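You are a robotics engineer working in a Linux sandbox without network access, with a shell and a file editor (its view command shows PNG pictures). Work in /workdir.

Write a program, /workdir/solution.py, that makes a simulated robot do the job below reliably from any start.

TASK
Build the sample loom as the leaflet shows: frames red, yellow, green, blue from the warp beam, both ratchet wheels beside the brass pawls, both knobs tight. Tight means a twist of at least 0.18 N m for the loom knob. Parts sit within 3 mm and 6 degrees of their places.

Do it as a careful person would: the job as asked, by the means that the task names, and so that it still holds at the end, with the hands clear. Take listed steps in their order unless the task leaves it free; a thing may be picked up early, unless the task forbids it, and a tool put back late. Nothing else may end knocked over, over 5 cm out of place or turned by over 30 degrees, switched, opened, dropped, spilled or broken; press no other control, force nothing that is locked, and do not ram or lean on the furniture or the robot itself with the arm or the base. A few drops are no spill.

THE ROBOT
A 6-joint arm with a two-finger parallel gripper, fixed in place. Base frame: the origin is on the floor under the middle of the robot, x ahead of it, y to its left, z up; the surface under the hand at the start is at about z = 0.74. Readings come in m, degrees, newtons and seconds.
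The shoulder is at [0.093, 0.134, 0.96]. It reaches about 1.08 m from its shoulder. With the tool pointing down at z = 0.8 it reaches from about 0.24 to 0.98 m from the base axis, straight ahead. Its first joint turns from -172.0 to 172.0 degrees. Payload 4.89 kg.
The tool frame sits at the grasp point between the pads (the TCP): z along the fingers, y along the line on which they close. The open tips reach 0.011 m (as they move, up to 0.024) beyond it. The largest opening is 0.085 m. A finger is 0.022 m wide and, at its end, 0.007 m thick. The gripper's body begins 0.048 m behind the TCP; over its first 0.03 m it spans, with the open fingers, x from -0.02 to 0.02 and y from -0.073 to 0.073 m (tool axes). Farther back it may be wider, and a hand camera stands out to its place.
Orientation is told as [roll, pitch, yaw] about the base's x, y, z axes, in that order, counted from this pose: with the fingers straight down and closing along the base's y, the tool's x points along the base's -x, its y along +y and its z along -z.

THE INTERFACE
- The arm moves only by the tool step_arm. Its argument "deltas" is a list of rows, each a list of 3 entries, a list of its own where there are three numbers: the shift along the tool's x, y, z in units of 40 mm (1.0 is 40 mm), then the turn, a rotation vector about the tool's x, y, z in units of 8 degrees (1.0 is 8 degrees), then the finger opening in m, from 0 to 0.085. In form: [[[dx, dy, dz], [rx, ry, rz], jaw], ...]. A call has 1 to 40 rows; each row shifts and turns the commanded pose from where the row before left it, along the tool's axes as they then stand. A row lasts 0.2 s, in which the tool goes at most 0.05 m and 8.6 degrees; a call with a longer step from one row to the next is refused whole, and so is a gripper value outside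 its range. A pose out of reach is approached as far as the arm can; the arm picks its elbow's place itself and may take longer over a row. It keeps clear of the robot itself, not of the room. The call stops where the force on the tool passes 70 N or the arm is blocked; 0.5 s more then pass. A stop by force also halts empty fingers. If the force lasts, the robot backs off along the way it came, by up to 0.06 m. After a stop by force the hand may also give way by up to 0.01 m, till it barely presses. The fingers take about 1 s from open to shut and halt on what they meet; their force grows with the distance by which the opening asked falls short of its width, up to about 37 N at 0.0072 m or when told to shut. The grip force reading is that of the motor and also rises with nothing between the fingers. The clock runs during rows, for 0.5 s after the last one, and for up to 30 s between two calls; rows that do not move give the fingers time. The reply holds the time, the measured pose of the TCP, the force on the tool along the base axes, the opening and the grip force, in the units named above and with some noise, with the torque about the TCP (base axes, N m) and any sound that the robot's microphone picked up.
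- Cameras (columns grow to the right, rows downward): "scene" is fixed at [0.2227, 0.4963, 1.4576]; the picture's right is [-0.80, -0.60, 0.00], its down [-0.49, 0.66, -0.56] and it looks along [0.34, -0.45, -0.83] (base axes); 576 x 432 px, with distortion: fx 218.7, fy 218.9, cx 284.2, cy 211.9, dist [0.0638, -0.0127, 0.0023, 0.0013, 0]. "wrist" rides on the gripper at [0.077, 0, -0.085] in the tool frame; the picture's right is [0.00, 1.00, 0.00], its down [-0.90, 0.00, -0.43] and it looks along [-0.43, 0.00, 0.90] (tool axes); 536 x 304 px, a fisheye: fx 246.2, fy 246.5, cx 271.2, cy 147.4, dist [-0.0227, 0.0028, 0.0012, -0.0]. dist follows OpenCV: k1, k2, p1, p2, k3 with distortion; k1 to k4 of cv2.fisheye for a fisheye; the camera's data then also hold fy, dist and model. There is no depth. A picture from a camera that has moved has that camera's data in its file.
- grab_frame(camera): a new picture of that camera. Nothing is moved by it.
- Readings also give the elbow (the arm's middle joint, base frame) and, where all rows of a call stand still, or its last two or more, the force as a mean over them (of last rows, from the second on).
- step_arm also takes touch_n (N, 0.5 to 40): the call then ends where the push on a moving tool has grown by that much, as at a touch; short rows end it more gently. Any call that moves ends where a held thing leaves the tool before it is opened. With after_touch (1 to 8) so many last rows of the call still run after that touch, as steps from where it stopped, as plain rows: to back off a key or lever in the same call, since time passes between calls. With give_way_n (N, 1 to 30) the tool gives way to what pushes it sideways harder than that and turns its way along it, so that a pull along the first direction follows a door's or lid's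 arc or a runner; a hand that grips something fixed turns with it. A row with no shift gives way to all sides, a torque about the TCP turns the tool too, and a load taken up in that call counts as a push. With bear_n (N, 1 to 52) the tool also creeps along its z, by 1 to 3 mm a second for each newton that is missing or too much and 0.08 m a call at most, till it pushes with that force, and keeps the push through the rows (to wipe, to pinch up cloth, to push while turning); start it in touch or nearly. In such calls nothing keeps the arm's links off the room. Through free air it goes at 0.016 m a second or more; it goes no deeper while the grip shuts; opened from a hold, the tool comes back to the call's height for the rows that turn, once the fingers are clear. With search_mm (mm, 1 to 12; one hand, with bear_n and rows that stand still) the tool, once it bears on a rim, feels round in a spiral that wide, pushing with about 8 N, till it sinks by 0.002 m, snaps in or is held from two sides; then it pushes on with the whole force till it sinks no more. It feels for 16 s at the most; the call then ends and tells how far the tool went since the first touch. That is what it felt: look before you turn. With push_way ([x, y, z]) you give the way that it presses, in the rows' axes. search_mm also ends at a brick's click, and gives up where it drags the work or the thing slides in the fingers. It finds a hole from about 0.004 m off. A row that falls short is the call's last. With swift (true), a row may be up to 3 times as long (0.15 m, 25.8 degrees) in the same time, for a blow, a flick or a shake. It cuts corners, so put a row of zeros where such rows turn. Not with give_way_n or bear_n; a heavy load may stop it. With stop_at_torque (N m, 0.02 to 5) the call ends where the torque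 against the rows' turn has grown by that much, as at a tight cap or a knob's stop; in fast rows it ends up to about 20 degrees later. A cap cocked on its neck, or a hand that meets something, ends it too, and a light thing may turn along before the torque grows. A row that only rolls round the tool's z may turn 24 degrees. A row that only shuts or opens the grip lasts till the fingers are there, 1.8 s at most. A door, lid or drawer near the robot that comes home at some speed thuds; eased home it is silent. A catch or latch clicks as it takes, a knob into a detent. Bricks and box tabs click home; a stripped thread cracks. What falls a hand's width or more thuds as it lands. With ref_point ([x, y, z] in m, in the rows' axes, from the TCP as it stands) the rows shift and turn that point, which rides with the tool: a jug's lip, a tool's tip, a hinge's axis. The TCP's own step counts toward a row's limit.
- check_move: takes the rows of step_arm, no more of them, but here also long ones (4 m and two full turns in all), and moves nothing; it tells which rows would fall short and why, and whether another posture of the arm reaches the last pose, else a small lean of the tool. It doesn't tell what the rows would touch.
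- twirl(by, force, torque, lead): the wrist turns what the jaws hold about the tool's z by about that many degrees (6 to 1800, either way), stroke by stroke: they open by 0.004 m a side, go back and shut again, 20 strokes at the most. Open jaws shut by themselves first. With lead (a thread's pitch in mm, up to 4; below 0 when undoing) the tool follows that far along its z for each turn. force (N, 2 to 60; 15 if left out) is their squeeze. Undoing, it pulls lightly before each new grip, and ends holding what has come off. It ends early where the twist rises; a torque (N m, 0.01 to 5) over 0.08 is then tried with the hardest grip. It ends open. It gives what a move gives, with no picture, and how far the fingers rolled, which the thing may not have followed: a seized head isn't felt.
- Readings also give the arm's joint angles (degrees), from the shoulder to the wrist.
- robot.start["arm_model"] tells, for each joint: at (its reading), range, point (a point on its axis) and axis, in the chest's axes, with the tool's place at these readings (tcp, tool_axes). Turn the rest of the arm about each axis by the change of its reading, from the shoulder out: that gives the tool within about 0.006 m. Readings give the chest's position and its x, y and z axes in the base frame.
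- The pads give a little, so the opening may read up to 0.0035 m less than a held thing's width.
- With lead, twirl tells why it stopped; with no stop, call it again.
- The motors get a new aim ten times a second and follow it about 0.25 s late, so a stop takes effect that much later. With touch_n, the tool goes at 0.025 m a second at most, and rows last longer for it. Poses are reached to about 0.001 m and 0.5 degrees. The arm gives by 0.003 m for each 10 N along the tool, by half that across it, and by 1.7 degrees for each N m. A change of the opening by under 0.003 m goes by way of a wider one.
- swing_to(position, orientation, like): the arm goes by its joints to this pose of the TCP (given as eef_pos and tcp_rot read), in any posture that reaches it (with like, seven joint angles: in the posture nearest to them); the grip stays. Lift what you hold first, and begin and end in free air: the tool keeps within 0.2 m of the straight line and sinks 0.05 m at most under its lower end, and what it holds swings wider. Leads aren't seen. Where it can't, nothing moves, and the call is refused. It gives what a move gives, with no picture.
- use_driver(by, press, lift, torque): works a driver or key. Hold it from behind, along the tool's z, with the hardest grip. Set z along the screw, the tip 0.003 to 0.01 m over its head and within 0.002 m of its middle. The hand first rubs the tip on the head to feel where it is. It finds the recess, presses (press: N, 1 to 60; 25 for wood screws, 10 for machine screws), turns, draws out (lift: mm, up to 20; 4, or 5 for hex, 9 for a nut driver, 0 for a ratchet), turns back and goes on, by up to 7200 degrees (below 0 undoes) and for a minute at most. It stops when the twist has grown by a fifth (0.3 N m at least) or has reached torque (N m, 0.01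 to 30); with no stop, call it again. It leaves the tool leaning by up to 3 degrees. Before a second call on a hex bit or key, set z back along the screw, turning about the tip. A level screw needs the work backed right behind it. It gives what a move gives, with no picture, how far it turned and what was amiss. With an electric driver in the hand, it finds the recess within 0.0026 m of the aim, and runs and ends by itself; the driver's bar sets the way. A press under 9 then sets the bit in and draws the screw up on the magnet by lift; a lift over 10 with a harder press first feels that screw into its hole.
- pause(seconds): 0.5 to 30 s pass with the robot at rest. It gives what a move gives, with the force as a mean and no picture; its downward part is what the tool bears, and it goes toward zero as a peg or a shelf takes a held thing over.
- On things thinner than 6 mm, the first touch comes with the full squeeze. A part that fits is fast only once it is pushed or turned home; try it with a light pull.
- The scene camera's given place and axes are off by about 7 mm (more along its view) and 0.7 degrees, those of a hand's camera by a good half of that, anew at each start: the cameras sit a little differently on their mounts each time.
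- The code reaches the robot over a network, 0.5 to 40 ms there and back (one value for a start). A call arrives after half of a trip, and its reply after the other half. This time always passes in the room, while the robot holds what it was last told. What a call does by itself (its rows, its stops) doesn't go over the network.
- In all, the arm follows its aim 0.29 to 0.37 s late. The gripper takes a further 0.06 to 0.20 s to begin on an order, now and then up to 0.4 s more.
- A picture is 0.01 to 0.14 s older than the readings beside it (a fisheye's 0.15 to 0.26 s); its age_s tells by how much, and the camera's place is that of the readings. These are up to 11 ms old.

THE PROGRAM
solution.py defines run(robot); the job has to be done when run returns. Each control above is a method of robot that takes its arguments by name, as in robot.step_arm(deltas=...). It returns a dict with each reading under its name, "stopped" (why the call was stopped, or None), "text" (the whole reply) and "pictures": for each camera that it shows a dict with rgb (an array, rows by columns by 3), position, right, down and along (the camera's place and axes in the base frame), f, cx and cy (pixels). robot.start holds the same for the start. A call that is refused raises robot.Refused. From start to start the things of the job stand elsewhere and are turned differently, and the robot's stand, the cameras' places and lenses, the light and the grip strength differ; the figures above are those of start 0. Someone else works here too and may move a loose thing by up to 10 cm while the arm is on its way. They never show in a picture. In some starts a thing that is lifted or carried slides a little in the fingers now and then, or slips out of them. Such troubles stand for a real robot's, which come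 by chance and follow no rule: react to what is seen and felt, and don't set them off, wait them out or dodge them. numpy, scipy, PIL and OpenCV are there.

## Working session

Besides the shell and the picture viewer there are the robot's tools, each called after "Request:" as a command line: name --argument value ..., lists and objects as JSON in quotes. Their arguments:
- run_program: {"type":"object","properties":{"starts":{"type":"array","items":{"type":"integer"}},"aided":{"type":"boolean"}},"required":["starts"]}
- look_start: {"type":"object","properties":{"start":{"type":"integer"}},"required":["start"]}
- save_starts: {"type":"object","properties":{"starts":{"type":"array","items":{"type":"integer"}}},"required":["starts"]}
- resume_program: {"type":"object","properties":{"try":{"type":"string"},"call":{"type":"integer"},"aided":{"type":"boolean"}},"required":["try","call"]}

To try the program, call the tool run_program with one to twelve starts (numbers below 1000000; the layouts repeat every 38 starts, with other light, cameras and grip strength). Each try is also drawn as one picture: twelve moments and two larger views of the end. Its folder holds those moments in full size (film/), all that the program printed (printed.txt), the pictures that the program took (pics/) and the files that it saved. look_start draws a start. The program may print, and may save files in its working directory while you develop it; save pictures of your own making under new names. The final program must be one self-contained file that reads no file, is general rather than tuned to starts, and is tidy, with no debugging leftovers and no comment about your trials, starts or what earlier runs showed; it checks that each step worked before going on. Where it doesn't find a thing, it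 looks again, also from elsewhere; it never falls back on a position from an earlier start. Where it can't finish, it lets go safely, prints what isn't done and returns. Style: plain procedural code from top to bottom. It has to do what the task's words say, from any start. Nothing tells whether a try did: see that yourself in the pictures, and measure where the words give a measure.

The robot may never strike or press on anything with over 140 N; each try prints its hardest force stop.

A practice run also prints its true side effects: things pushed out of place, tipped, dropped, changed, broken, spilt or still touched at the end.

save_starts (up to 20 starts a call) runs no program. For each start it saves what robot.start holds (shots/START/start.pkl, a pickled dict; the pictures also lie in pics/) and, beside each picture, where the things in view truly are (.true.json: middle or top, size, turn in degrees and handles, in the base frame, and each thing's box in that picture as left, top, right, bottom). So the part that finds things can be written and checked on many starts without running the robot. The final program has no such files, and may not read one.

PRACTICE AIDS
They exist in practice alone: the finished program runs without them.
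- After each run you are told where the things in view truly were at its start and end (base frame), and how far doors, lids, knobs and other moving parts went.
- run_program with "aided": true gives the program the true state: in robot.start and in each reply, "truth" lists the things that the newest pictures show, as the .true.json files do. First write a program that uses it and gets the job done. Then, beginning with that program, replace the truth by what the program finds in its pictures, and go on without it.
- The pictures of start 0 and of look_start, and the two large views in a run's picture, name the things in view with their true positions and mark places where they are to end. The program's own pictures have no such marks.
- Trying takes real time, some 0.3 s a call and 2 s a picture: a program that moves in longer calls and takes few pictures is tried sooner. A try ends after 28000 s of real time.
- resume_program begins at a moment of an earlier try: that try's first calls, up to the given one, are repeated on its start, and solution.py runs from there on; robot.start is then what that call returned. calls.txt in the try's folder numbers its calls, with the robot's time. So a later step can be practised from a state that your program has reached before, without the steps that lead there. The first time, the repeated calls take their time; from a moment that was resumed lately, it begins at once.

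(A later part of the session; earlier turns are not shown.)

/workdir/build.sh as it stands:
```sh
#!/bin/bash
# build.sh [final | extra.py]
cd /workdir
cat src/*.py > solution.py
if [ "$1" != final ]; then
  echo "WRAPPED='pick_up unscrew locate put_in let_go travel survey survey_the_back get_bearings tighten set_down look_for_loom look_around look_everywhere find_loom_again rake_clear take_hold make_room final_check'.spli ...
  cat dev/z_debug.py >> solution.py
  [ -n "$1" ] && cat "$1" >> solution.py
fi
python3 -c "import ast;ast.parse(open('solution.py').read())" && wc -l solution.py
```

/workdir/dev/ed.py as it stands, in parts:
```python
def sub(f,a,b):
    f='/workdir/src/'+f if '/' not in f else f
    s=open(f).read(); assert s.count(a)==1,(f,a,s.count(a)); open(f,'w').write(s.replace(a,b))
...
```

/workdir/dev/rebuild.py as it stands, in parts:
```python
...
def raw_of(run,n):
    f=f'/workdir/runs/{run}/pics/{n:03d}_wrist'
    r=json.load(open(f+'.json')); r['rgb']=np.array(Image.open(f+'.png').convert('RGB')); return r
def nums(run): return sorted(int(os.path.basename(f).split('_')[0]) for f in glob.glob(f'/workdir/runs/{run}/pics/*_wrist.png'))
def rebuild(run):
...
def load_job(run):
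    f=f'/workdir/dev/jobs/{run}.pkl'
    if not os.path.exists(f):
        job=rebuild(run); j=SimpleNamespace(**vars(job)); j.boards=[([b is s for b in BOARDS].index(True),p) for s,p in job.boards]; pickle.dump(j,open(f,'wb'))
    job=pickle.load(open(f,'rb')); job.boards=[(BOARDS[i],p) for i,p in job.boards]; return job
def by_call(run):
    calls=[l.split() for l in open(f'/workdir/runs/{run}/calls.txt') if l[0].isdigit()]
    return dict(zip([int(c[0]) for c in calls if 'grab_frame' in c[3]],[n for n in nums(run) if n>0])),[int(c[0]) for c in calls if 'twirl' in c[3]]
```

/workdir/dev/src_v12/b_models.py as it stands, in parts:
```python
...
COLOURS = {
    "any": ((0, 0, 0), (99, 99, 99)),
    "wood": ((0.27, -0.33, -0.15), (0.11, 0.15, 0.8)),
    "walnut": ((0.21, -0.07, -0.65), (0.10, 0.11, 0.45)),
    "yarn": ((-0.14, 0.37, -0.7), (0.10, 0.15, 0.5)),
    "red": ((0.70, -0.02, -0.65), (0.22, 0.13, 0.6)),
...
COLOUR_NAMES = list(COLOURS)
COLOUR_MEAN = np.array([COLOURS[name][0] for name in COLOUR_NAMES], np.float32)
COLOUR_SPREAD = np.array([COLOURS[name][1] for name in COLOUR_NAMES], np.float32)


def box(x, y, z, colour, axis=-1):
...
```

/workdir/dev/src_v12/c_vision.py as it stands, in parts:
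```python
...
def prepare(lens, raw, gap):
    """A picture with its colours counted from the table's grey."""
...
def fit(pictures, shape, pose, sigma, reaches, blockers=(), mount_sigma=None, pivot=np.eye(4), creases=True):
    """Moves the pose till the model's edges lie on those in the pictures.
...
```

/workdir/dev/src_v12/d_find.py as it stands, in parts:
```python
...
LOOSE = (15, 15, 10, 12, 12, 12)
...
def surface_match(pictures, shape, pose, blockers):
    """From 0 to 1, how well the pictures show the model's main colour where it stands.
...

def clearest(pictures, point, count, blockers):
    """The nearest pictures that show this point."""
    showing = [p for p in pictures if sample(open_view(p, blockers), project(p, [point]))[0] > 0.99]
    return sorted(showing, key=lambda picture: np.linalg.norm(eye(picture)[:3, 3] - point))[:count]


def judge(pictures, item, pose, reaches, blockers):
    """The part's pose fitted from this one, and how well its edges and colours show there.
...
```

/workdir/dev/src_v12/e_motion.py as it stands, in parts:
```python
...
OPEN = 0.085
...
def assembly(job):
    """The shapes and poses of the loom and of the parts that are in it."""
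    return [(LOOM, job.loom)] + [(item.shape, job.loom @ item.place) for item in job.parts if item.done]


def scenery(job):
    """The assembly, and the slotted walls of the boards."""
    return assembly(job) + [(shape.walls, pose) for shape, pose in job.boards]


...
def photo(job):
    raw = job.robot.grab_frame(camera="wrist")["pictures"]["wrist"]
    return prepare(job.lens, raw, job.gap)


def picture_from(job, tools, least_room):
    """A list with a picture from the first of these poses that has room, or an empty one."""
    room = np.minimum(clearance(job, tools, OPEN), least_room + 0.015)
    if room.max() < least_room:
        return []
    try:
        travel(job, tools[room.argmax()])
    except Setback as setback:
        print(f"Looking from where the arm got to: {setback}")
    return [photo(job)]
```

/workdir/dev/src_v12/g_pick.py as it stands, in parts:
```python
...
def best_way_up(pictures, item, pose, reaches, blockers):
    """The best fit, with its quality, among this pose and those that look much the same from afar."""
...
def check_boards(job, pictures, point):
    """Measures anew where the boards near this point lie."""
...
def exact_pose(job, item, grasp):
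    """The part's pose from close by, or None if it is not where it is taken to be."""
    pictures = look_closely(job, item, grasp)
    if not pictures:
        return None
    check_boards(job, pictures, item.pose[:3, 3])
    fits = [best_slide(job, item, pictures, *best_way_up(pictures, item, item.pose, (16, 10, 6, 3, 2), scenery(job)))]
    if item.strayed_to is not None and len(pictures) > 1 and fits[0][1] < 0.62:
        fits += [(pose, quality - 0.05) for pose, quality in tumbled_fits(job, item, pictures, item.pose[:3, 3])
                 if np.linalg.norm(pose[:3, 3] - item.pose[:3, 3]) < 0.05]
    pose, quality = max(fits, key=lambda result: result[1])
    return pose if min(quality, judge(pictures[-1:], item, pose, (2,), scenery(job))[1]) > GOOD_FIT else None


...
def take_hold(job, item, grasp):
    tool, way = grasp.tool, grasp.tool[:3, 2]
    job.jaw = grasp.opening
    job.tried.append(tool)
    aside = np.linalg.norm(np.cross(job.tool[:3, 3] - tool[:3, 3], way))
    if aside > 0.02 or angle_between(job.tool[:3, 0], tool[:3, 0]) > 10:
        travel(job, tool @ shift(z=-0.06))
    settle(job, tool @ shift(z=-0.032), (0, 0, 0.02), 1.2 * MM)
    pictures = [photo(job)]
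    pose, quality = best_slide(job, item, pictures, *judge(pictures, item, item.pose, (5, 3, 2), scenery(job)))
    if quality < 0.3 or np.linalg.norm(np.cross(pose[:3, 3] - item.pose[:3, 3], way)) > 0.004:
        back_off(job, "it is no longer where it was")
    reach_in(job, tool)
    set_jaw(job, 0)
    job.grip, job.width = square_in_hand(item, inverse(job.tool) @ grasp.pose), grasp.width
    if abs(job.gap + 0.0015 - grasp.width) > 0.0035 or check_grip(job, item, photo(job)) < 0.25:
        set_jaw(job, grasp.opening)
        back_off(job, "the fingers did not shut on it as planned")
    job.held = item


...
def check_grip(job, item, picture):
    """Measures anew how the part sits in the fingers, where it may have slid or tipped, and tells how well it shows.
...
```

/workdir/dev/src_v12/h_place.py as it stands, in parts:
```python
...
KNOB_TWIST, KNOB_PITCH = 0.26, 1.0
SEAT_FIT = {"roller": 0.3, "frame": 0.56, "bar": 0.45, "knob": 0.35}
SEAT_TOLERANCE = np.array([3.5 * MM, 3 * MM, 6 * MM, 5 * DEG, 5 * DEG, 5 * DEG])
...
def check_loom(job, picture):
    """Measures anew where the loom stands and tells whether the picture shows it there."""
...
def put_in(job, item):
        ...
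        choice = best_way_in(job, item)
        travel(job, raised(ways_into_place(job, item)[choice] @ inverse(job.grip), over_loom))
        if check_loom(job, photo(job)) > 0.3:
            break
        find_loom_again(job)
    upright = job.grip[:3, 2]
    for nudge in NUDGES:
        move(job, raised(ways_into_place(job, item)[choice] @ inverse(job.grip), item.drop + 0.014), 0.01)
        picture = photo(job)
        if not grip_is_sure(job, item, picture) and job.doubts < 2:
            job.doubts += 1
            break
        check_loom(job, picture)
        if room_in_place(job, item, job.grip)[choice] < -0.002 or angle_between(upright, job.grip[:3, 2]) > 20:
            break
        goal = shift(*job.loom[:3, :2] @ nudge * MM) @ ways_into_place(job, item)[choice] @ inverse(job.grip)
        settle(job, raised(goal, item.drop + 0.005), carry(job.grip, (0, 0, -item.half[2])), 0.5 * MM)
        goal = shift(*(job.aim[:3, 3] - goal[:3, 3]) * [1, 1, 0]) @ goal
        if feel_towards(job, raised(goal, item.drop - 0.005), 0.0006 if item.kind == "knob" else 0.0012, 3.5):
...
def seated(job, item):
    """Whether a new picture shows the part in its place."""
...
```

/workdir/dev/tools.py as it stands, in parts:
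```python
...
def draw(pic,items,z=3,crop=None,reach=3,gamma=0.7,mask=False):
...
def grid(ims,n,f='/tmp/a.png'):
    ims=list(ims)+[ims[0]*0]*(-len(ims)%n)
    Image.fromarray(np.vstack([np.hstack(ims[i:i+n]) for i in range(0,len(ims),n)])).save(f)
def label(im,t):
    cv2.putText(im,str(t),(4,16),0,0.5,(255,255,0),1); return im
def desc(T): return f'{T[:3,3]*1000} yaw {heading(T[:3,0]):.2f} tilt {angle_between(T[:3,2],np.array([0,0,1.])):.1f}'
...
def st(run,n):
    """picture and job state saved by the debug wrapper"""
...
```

```bash
cd /workdir; export OMP_NUM_THREADS=1
python3 - <<'E'
exec(open('/workdir/dev/ed.py').read())
sub('b_models.py','''COLOUR_SPREAD = np.array([COLOURS[name][1] for name in COLOUR_NAMES], np.float32)
''','''COLOUR_SPREAD = np.array([COLOURS[name][1] for name in COLOUR_NAMES], np.float32)
WARM_LIGHT = np.array([0.08, -0.06, 0], np.float32)
''')
sub('d_find.py','''def clearest(''','''def without_cast(pictures, item, pose, blockers):
    """These pictures, freed of the cast of warmer or cooler light if the part at this pose plainly stands in it."""
    options = [[SimpleNamespace(**{**vars(picture), "colours": picture.colours - warmth * WARM_LIGHT})
                for picture in pictures] for warmth in (0, 1, -1)]
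    matches = [surface_match(option, item.shape, pose, blockers) for option in options]
    return options[np.argmax(matches)] if max(matches) > max(matches[0] + 0.15, 0.6) else pictures


def clearest(''')
sub('g_pick.py','''    check_boards(job, pictures, item.pose[:3, 3])
''','''    check_boards(job, pictures, item.pose[:3, 3])
    rough, _ = judge(pictures, item, item.pose, (16, 10, 6, 3, 2), scenery(job))
    pictures = without_cast(pictures, item, rough, scenery(job))
''')
sub('g_pick.py','''    pictures = [photo(job)]
    pose, quality = best_slide''','''    pictures = [photo_of(job, item, item.pose)]
    pose, quality = best_slide''')
sub('g_pick.py','''check_grip(job, item, photo(job)) < 0.25''','''check_grip(job, item, photo_of(job, item)) < 0.25''')
sub('h_place.py','''    check_grip(job, item, photo(job))''','''    check_grip(job, item, photo_of(job, item))''')
sub('h_place.py','''        picture = photo(job)
        if not grip''','''        picture = photo_of(job, item)
        if not grip''')
sub('h_place.py','''    picture = photo(job)
    check_loom(job, picture)
    place =''','''    picture = photo_of(job, item, job.loom @ item.place)
    check_loom(job, picture)
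    place =''')
sub('e_motion.py','''def picture_from(''','''def photo_of(job, item, pose=None):
    """A picture whose colours suit the light on this part, which is at this pose or else in the fingers."""
    return without_cast([photo(job)], item, job.tool @ job.grip if pose is None else pose, scenery(job))[0]


def picture_from(''')
E
cat > dev/t_cast.py <<'E'
exec(open('/workdir/dev/rebuild.py').read())
def ex(job,it,pics):
    global look_closely
    look_closely=lambda *a: pics
    qs=[]; 
    r,_=judge(pics,it,it.pose,(16,10,6,3,2),scenery(job)); w=without_cast(pics,it,r,scenery(job))
    for ps in (pics,w):
        p,q=best_way_up(ps,it,it.pose,(16,10,6,3,2),scenery(job)); qs+= [round(q,2),round(judge(ps[-1:],it,p,(2,),scenery(job))[1],2)]
    p=exact_pose(job,it,None); print(it.name,np.array(qs),(pics[0].colours-w[0].colours)[0,0],None if p is None else desc(p))
run='033_start2034'; job=load_job(run)
for p in job.parts[:6]: p.done=True
ex(job,job.parts[6],[prepare(job.lens,raw_of(run,n),OPEN) for n in (208,210)])
run='033_start2004'; job=load_job(run); C,_=by_call(run)
for p in job.parts[:3]: p.done=True
it=job.parts[3]; ims=[]
ns=[n for n in nums(run) if 125<n<260]; P={n:prepare(job.lens,raw_of(run,n),OPEN) for n in ns}
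near=[n for n in ns if np.linalg.norm((P[n].tool-it.pose)[:3,3])<0.2]; print(near)
for a,b in zip(ns,ns[1:]):
    if a in near and b in near and len(ims)<8:
        print(a,b,end=' '); ex(job,it,[P[a],P[b]]); ims+=[label(draw(P[n],[(it.shape,it.pose)],z=2,crop=(400,400)),n) for n in (a,b)]
grid(ims,4)
for p in job.parts[:11]: p.done=True
it=job.parts[11]; it.pose=job.loom@it.place
ex(job,it,[prepare(job.lens,raw_of(run,C[c]),OPEN) for c in (452,454)])
pic=prepare(job.lens,raw_of(run,C[449]),0.037); photo=lambda job: pic
w=photo_of(job,it,job.loom@it.place); print(seated(job,it),fit([w],it.shape,job.loom@it.place,(3,3,3,1,3,1),(8,5,3,2),assembly(job))[1])
E
cat > dev/t_cast2.py <<'E'
exec(open('/workdir/dev/tools.py').read())
import re
tot=chg=0
for f in sorted(glob.glob(f'/workdir/runs/{sys.argv[1]}_*/log.txt')):
    run=f.split('/')[-2]; ctx=[]; cur=None; L=open(f).read().split('\n')
    for i,l in enumerate(L):
        m=re.match(r'( *)> (\w+) ?(.*)',l)
        if m:
            ctx=ctx[:len(m.group(1))]+[m.group(2)]; cur=m.group(3).strip() or cur
        m=re.match(r'( *)#(\d+) photo',l)
        if not m or cur is None: continue
        c=ctx[:len(m.group(1))]; kind=c[-1] if c else 'seated'
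        if kind not in ('seated','locate','take_hold','put_in','set_down'): continue
        n=int(m.group(2)); pic,job=st(run,n); it=job.by[cur]
        held=job.held is it or (kind=='take_hold' and job.jaw==0)
        pose=job.loom@it.place if kind=='seated' else job.tool@job.grip if held else it.pose
        if pose is None: continue
        if kind=='locate': pose,_=fit([pic],it.shape,pose,LOOSE,(10,5,2),scenery(job))
        w=without_cast([pic],it,pose,scenery(job))[0]; tot+=1
        if w is pic: continue
        chg+=1; out=[]
        for p in (pic,w):
            if held: g=job.grip; q=check_grip(job,it,p); r=job.tool@job.grip; job.grip=g
            elif kind=='seated': r,q=fit([p],it.shape,pose,(3,3,3,1,3,1),(8,5,3,2),assembly(job))
            else: r,q=judge([p],it,pose,(5,3,2),scenery(job))
            out.append((r,q))
        print(run,n,kind,'held'*held,cur,(pic.colours-w.colours)[0,0,0].round(2),f'{out[0][1]:.2f}->{out[1][1]:.2f}',f'{np.linalg.norm((out[0][0]-out[1][0])[:3,3])*1000:.1f}mm',flush=True)
print(tot,chg)
E
(timeout 150 python3 dev/t_cast2.py 032 > /tmp/b.txt 2>&1 &); python3 dev/t_cast.py; timeout 100 python3 dev/t_cast2.py 030; cat /tmp/b.txt
```

```text
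reed [0.4  0.52 0.7  0.8 ] [-0.08  0.06  0.  ] [ 865.78 -144.68  784.75] yaw -45.00 tilt 0.0
[131, 133, 169, 171, 178, 180, 185, 229, 231, 234, 237]
131 133 yellow heddle frame [0.44 0.25 0.63 0.55] [-0.08  0.06  0.  ] [ 839.47 -213.66  793.07] yaw -42.10 tilt 0.3
169 171 yellow heddle frame [0.43 0.18 0.6  0.48] [-0.08  0.06  0.  ] [ 839.41 -213.88  793.04] yaw -42.05 tilt 0.0
178 180 yellow heddle frame [0.6  0.74 0.6  0.74] [0. 0. 0.] [ 841.   -212.28  793.58] yaw -40.52 tilt 2.5
229 231 yellow heddle frame [0.46 0.44 0.46 0.44] [0. 0. 0.] [ 839.67 -214.61  793.73] yaw -42.14 tilt 0.2
first knob [0.23 0.19 0.57 0.59] [ 0.08 -0.06  0.  ] [ 462.82 -577.63  877.12] yaw 104.11 tilt 0.0
True 0.5978993671933092
030_start40 177 take_hold held blue heddle frame 0.08 0.71->0.77 1.0mm
030_start40 180 put_in held blue heddle frame 0.08 0.64->0.79 0.1mm
030_start40 182 put_in held blue heddle frame 0.08 0.64->0.85 1.2mm
030_start44 235 locate  back cross beam -0.08 0.89->0.97 0.0mm
030_start48 525 locate  first knob 0.08 0.65->0.79 0.1mm
032_start1140 346 seated  castle board -0.08 0.95->0.94 0.0mm
032_start1143 64 put_in held take-up roller -0.08 0.68->0.73 0.2mm
032_start1144 389 take_hold held second knob -0.08 0.64->0.60 0.3mm
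032_start1145 63 take_hold held take-up roller -0.08 0.76->0.78 0.0mm
032_start1145 66 put_in held take-up roller -0.08 0.71->0.72 0.1mm
032_start1145 68 put_in held take-up roller -0.08 0.67->0.67 0.1mm
032_start1145 195 locate  reed -0.08 0.49->0.59 0.0mm
Traceback (most recent call last):
  File "/workdir/dev/t_cast2.py", line 27, in <module>
    print(run,n,kind,'held'*held,cur,(pic.colours-w.colours)[0,0,0].round(2),f'{out[0][1]:.2f}->{out[1][1]:.2f}',f'{np.linalg.norm((out[0][0]-out[1][0])[:3,3])*1000:.1f}mm',flush=True)
                     ~~~~~~^~~~~
TypeError: can't multiply sequence by non-int of type 'numpy.bool'
Traceback (most recent call last):
  File "/workdir/dev/t_cast2.py", line 27, in <module>
    print(run,n,kind,'held'*held,cur,(pic.colours-w.colours)[0,0,0].round(2),f'{out[0][1]:.2f}->{out[1][1]:.2f}',f'{np.linalg.norm((out[0][0]-out[1][0])[:3,3])*1000:.1f}mm',flush=True)
                     ~~~~~~^~~~~
TypeError: can't multiply sequence by non-int of type 'numpy.bool'
```

View /tmp/a.png

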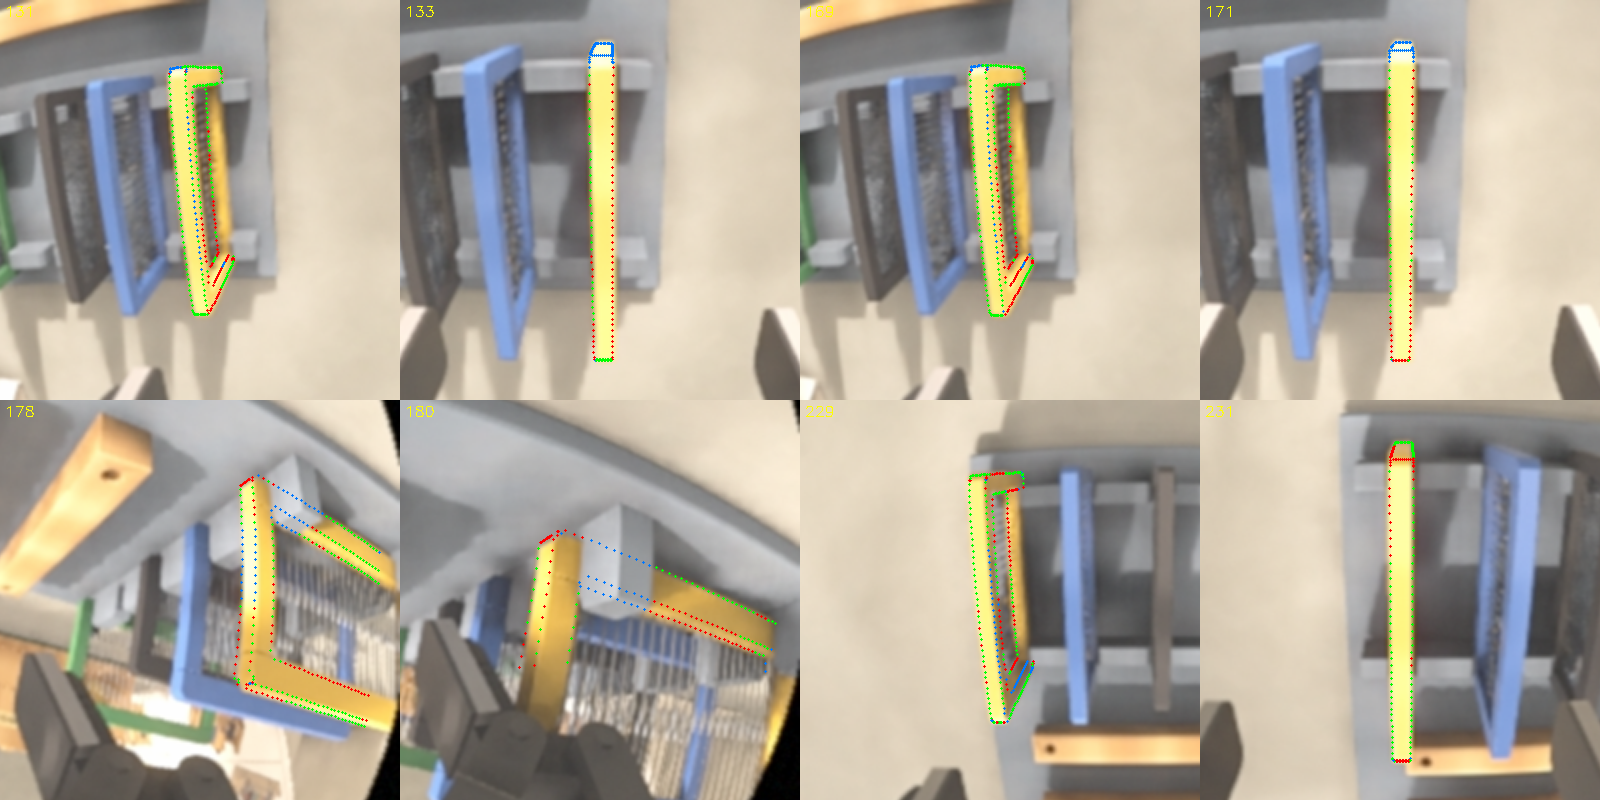

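```bash
cd /workdir; export OMP_NUM_THREADS=1
python3 - <<'E'
exec(open('/workdir/dev/ed.py').read())
sub('h_place.py','"knob": 0.35}','"knob": 0.2}')
sub('/workdir/dev/t_cast2.py',"'held'*held","'held'*int(held)")
E
(timeout 150 python3 dev/t_cast2.py 032 > /tmp/b.txt 2>&1 &); timeout 150 python3 dev/t_cast2.py 030; sleep 3; cat /tmp/b.txt; cat dev/wheels2.py
```

```text
030_start40 177 take_hold held blue heddle frame 0.08 0.71->0.77 1.0mm
030_start40 180 put_in held blue heddle frame 0.08 0.64->0.79 0.1mm
030_start40 182 put_in held blue heddle frame 0.08 0.64->0.85 1.2mm
030_start44 235 locate  back cross beam -0.08 0.89->0.97 0.0mm
030_start48 525 locate  first knob 0.08 0.65->0.79 0.1mm
030_start48 527 take_hold  first knob 0.08 0.52->0.80 0.0mm
030_start48 530 take_hold held first knob 0.08 0.58->0.79 0.4mm
030_start52 407 take_hold  castle board -0.08 0.76->0.90 0.0mm
030_start52 410 take_hold held castle board -0.08 0.88->0.93 0.0mm
030_start63 61 take_hold held take-up roller -0.08 0.78->0.83 0.5mm
030_start63 213 take_hold held reed rail -0.08 0.77->0.84 0.1mm
030_start77 67 put_in held take-up roller -0.08 0.68->0.75 0.0mm
030_start77 311 locate  back cross beam -0.08 0.18->0.25 0.7mm
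030_start77 364 put_in held back cross beam -0.08 0.82->0.88 0.9mm
030_start77 476 take_hold held back cross beam -0.08 0.86->0.93 0.0mm
030_start77 742 locate  front cross beam -0.08 0.04->0.10 0.6mm
030_start88 324 locate  back cross beam -0.08 0.84->0.97 0.0mm
030_start88 347 take_hold  back cross beam -0.08 0.85->0.97 0.0mm
030_start88 350 take_hold held back cross beam -0.08 0.94->0.94 0.1mm
030_start88 353 put_in held back cross beam -0.08 0.92->0.92 0.0mm
030_start88 355 put_in held back cross beam -0.08 0.93->0.92 0.0mm
030_start88 366 seated  back cross beam -0.08 0.93->0.93 0.0mm
030_start88 369 locate  front cross beam -0.08 0.82->0.91 0.7mm
030_start88 371 locate  front cross beam -0.08 0.84->0.97 0.0mm
030_start88 373 take_hold  front cross beam -0.08 0.80->0.95 0.0mm
030_start88 376 take_hold held front cross beam -0.08 0.96->0.96 0.0mm
030_start88 379 put_in held front cross beam -0.08 0.79->0.80 0.0mm
030_start88 381 put_in held front cross beam -0.08 0.86->0.88 0.0mm
030_start88 389 put_in held front cross beam -0.08 0.86->0.87 0.0mm
030_start88 396 seated  front cross beam -0.08 0.85->0.86 0.0mm
030_start88 410 put_in held castle board -0.08 0.90->0.89 0.0mm
030_start88 412 put_in held castle board -0.08 0.90->0.88 0.1mm
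030_start88 420 seated  castle board -0.08 0.93->0.92 0.0mm
030_start88 460 seated  first knob 0.08 0.44->0.55 0.5mm
030_start88 484 locate  second knob 0.08 0.35->0.67 0.1mm
030_start88 541 seated  second knob 0.08 0.43->0.67 1.2mm
030_start99 210 take_hold  reed rail -0.08 0.62->0.74 0.2mm
030_start99 213 take_hold held reed rail -0.08 0.70->0.77 1.2mm
942 38
032_start1140 346 seated  castle board -0.08 0.95->0.94 0.0mm
032_start1143 64 put_in held take-up roller -0.08 0.68->0.73 0.2mm
032_start1144 389 take_hold held second knob -0.08 0.64->0.60 0.3mm
032_start1145 63 take_hold held take-up roller -0.08 0.76->0.78 0.0mm
032_start1145 66 put_in held take-up roller -0.08 0.71->0.72 0.1mm
032_start1145 68 put_in held take-up roller -0.08 0.67->0.67 0.1mm
032_start1145 195 locate  reed -0.08 0.49->0.59 0.0mm
032_start1145 371 take_hold  second knob -0.08 0.44->0.58 0.1mm
032_start1145 374 take_hold held second knob -0.08 0.40->0.55 0.2mm
032_start1145 377 set_down held second knob -0.08 0.72->0.85 0.1mm
032_start1147 66 take_hold held take-up roller -0.08 0.70->0.79 0.1mm
032_start1147 69 put_in held take-up roller -0.08 0.63->0.67 0.2mm
032_start1147 71 put_in held take-up roller -0.08 0.68->0.68 0.0mm
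032_start1149 257 locate  blue heddle frame 0.08 0.27->0.45 6.3mm
032_start1149 331 put_in held blue heddle frame 0.08 0.80->0.92 0.0mm
032_start1149 333 put_in held blue heddle frame 0.08 0.74->0.86 0.2mm
032_start1149 395 locate  back cross beam -0.08 0.88->0.97 0.0mm
032_start1149 397 take_hold  back cross beam -0.08 0.83->0.94 0.0mm
032_start1149 400 take_hold held back cross beam -0.08 0.93->0.93 0.0mm
032_start1151 310 put_in held front cross beam -0.08 0.63->0.65 0.3mm
032_start1151 312 put_in held front cross beam -0.08 0.77->0.77 0.2mm
032_start1151 321 seated  front cross beam -0.08 0.86->0.90 0.0mm
032_start1153 64 take_hold held take-up roller -0.08 0.66->0.73 0.5mm
032_start1153 184 locate  reed -0.08 0.52->0.56 0.1mm
032_start1153 341 locate  castle board -0.08 0.56->0.67 3.4mm
032_start1153 343 locate  castle board -0.08 0.47->0.51 0.2mm
032_start1153 347 take_hold  castle board -0.08 0.34->0.43 1.2mm
032_start1153 353 locate  castle board -0.08 0.36->0.41 0.2mm
032_start1153 445 take_hold  castle board -0.08 0.28->0.42 0.6mm
032_start1153 559 locate  castle board -0.08 0.29->0.41 1.4mm
032_start1153 561 locate  castle board -0.08 0.35->0.51 0.1mm
032_start1153 646 locate  castle board -0.08 0.27->0.50 2.6mm
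032_start1153 650 locate  castle board -0.08 0.29->0.50 0.2mm
032_start1153 652 locate  castle board -0.08 0.20->0.38 1.4mm
032_start1153 654 locate  castle board -0.08 0.38->0.60 0.1mm
032_start1153 658 locate  castle board -0.08 0.18->0.38 0.0mm
032_start1156 277 take_hold  back cross beam -0.08 0.86->0.95 0.0mm
032_start1156 297 take_hold  back cross beam -0.08 0.84->0.95 0.1mm
032_start1156 317 take_hold  back cross beam -0.08 0.83->0.95 0.1mm
032_start1156 321 take_hold held back cross beam -0.08 0.77->0.81 0.2mm
032_start1156 326 put_in held back cross beam -0.08 0.73->0.78 0.1mm
032_start1156 342 take_hold  front cross beam -0.08 0.88->0.97 0.0mm
032_start1156 345 take_hold held front cross beam -0.08 0.94->0.95 0.1mm
032_start1156 348 put_in held front cross beam -0.08 0.78->0.81 0.1mm
032_start1156 350 put_in held front cross beam -0.08 0.91->0.91 0.0mm
032_start1156 358 seated  front cross beam -0.08 0.88->0.87 0.1mm
exec(open('/workdir/dev/rebuild.py').read())
ims=[]
for run in sys.argv[1:]:
    f=f'/workdir/dev/jobs/{run}.pkl'
    if os.path.exists(f): job=pickle.load(open(f,'rb'))
    else: job=rebuild(run)
    best=None
    for n in nums(run):
        if not 95<n<330: continue
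        r=raw_of(run,n) if 0 else json.load(open(f'/workdir/runs/{run}/pics/{n:03d}_wrist.json'))
        cam=camera_pose(r)@job.lens.correction; loc=carry(inverse(job.loom),cam[:3,3])
        px=to_pixels(job.lens,carry(inverse(cam)@job.loom,[(x*MM,-0.088,0.045) for x in (-100,102.6)]))
        ok=(px[:,0]>40).all()&(px[:,0]<500).all()&(px[:,1]>15).all()&((px[:,1]<170)|(np.abs(px[:,0]-271)>120)&(px[:,1]<230)).all()
        s=ok*1+min(-loc[1],0.12)*3-np.linalg.norm(loc)*0.8+(n>125)*0.3
        if best is None or s>best[0]: best=s,n,px
    im=(255*(raw_of(run,best[1])['rgb']/255)**0.7).astype(np.uint8)
    for q in best[2]: cv2.circle(im,tuple(q.round().astype(int).tolist()),24,(255,0,255),1)
    ims.append(label(im,f'{run} {best[1]}'))
grid(ims,3)
```

```bash
cd /workdir; export OMP_NUM_THREADS=1; ./build.sh final; awk 'length>120' solution.py | wc -l; cp solution.py dev/final_v13.py; cp -r src dev/src_v13; diff dev/final_v12.py solution.py; tail -8 /tmp/b.txt; pkill -f t_cast2.py
```

```text
1866 solution.py
0
97a98
> WARM_LIGHT = np.array([0.08, -0.06, 0], np.float32)
724a726,733
> def without_cast(pictures, item, pose, blockers):
>     """These pictures, freed of the cast of warmer or cooler light if the part at this pose plainly stands in it."""
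>     options = [[SimpleNamespace(**{**vars(picture), "colours": picture.colours - warmth * WARM_LIGHT})
>                 for picture in pictures] for warmth in (0, 1, -1)]
>     matches = [surface_match(option, item.shape, pose, blockers) for option in options]
>     return options[np.argmax(matches)] if max(matches) > max(matches[0] + 0.15, 0.6) else pictures
> 
> 
1011a1021,1025
> def photo_of(job, item, pose=None):
>     """A picture whose colours suit the light on this part, which is at this pose or else in the fingers."""
>     return without_cast([photo(job)], item, job.tool @ job.grip if pose is None else pose, scenery(job))[0]
> 
> 
1415a1430,1431
>     rough, _ = judge(pictures, item, item.pose, (16, 10, 6, 3, 2), scenery(job))
>     pictures = without_cast(pictures, item, rough, scenery(job))
1474c1490
<     pictures = [photo(job)]
---
>     pictures = [photo_of(job, item, item.pose)]
1481c1497
<     if abs(job.gap + 0.0015 - grasp.width) > 0.0035 or check_grip(job, item, photo(job)) < 0.25:
---
>     if abs(job.gap + 0.0015 - grasp.width) > 0.0035 or check_grip(job, item, photo_of(job, item)) < 0.25:
1536c1552
< SEAT_FIT = {"roller": 0.3, "frame": 0.56, "bar": 0.45, "knob": 0.35}
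---
> SEAT_FIT = {"roller": 0.3, "frame": 0.56, "bar": 0.45, "knob": 0.2}
1566c1582
<     check_grip(job, item, photo(job))
---
>     check_grip(job, item, photo_of(job, item))
1617c1633
<         picture = photo(job)
---
>         picture = photo_of(job, item)
1668c1684
<     picture = photo(job)
---
>     picture = photo_of(job, item, job.loom @ item.place)
032_start29 332 take_hold held castle board -0.08 0.93->0.95 0.0mm
032_start29 364 take_hold held first knob -0.08 0.36->0.51 0.3mm
032_start29 379 take_hold  first knob -0.08 0.61->0.64 0.1mm
032_start29 382 take_hold held first knob -0.08 0.48->0.55 0.9mm
032_start29 424 locate  second knob -0.08 0.30->0.42 1.0mm
032_start29 427 take_hold  second knob -0.08 0.41->0.68 0.1mm
032_start29 430 take_hold held second knob -0.08 0.30->0.55 0.1mm
1291 56
```

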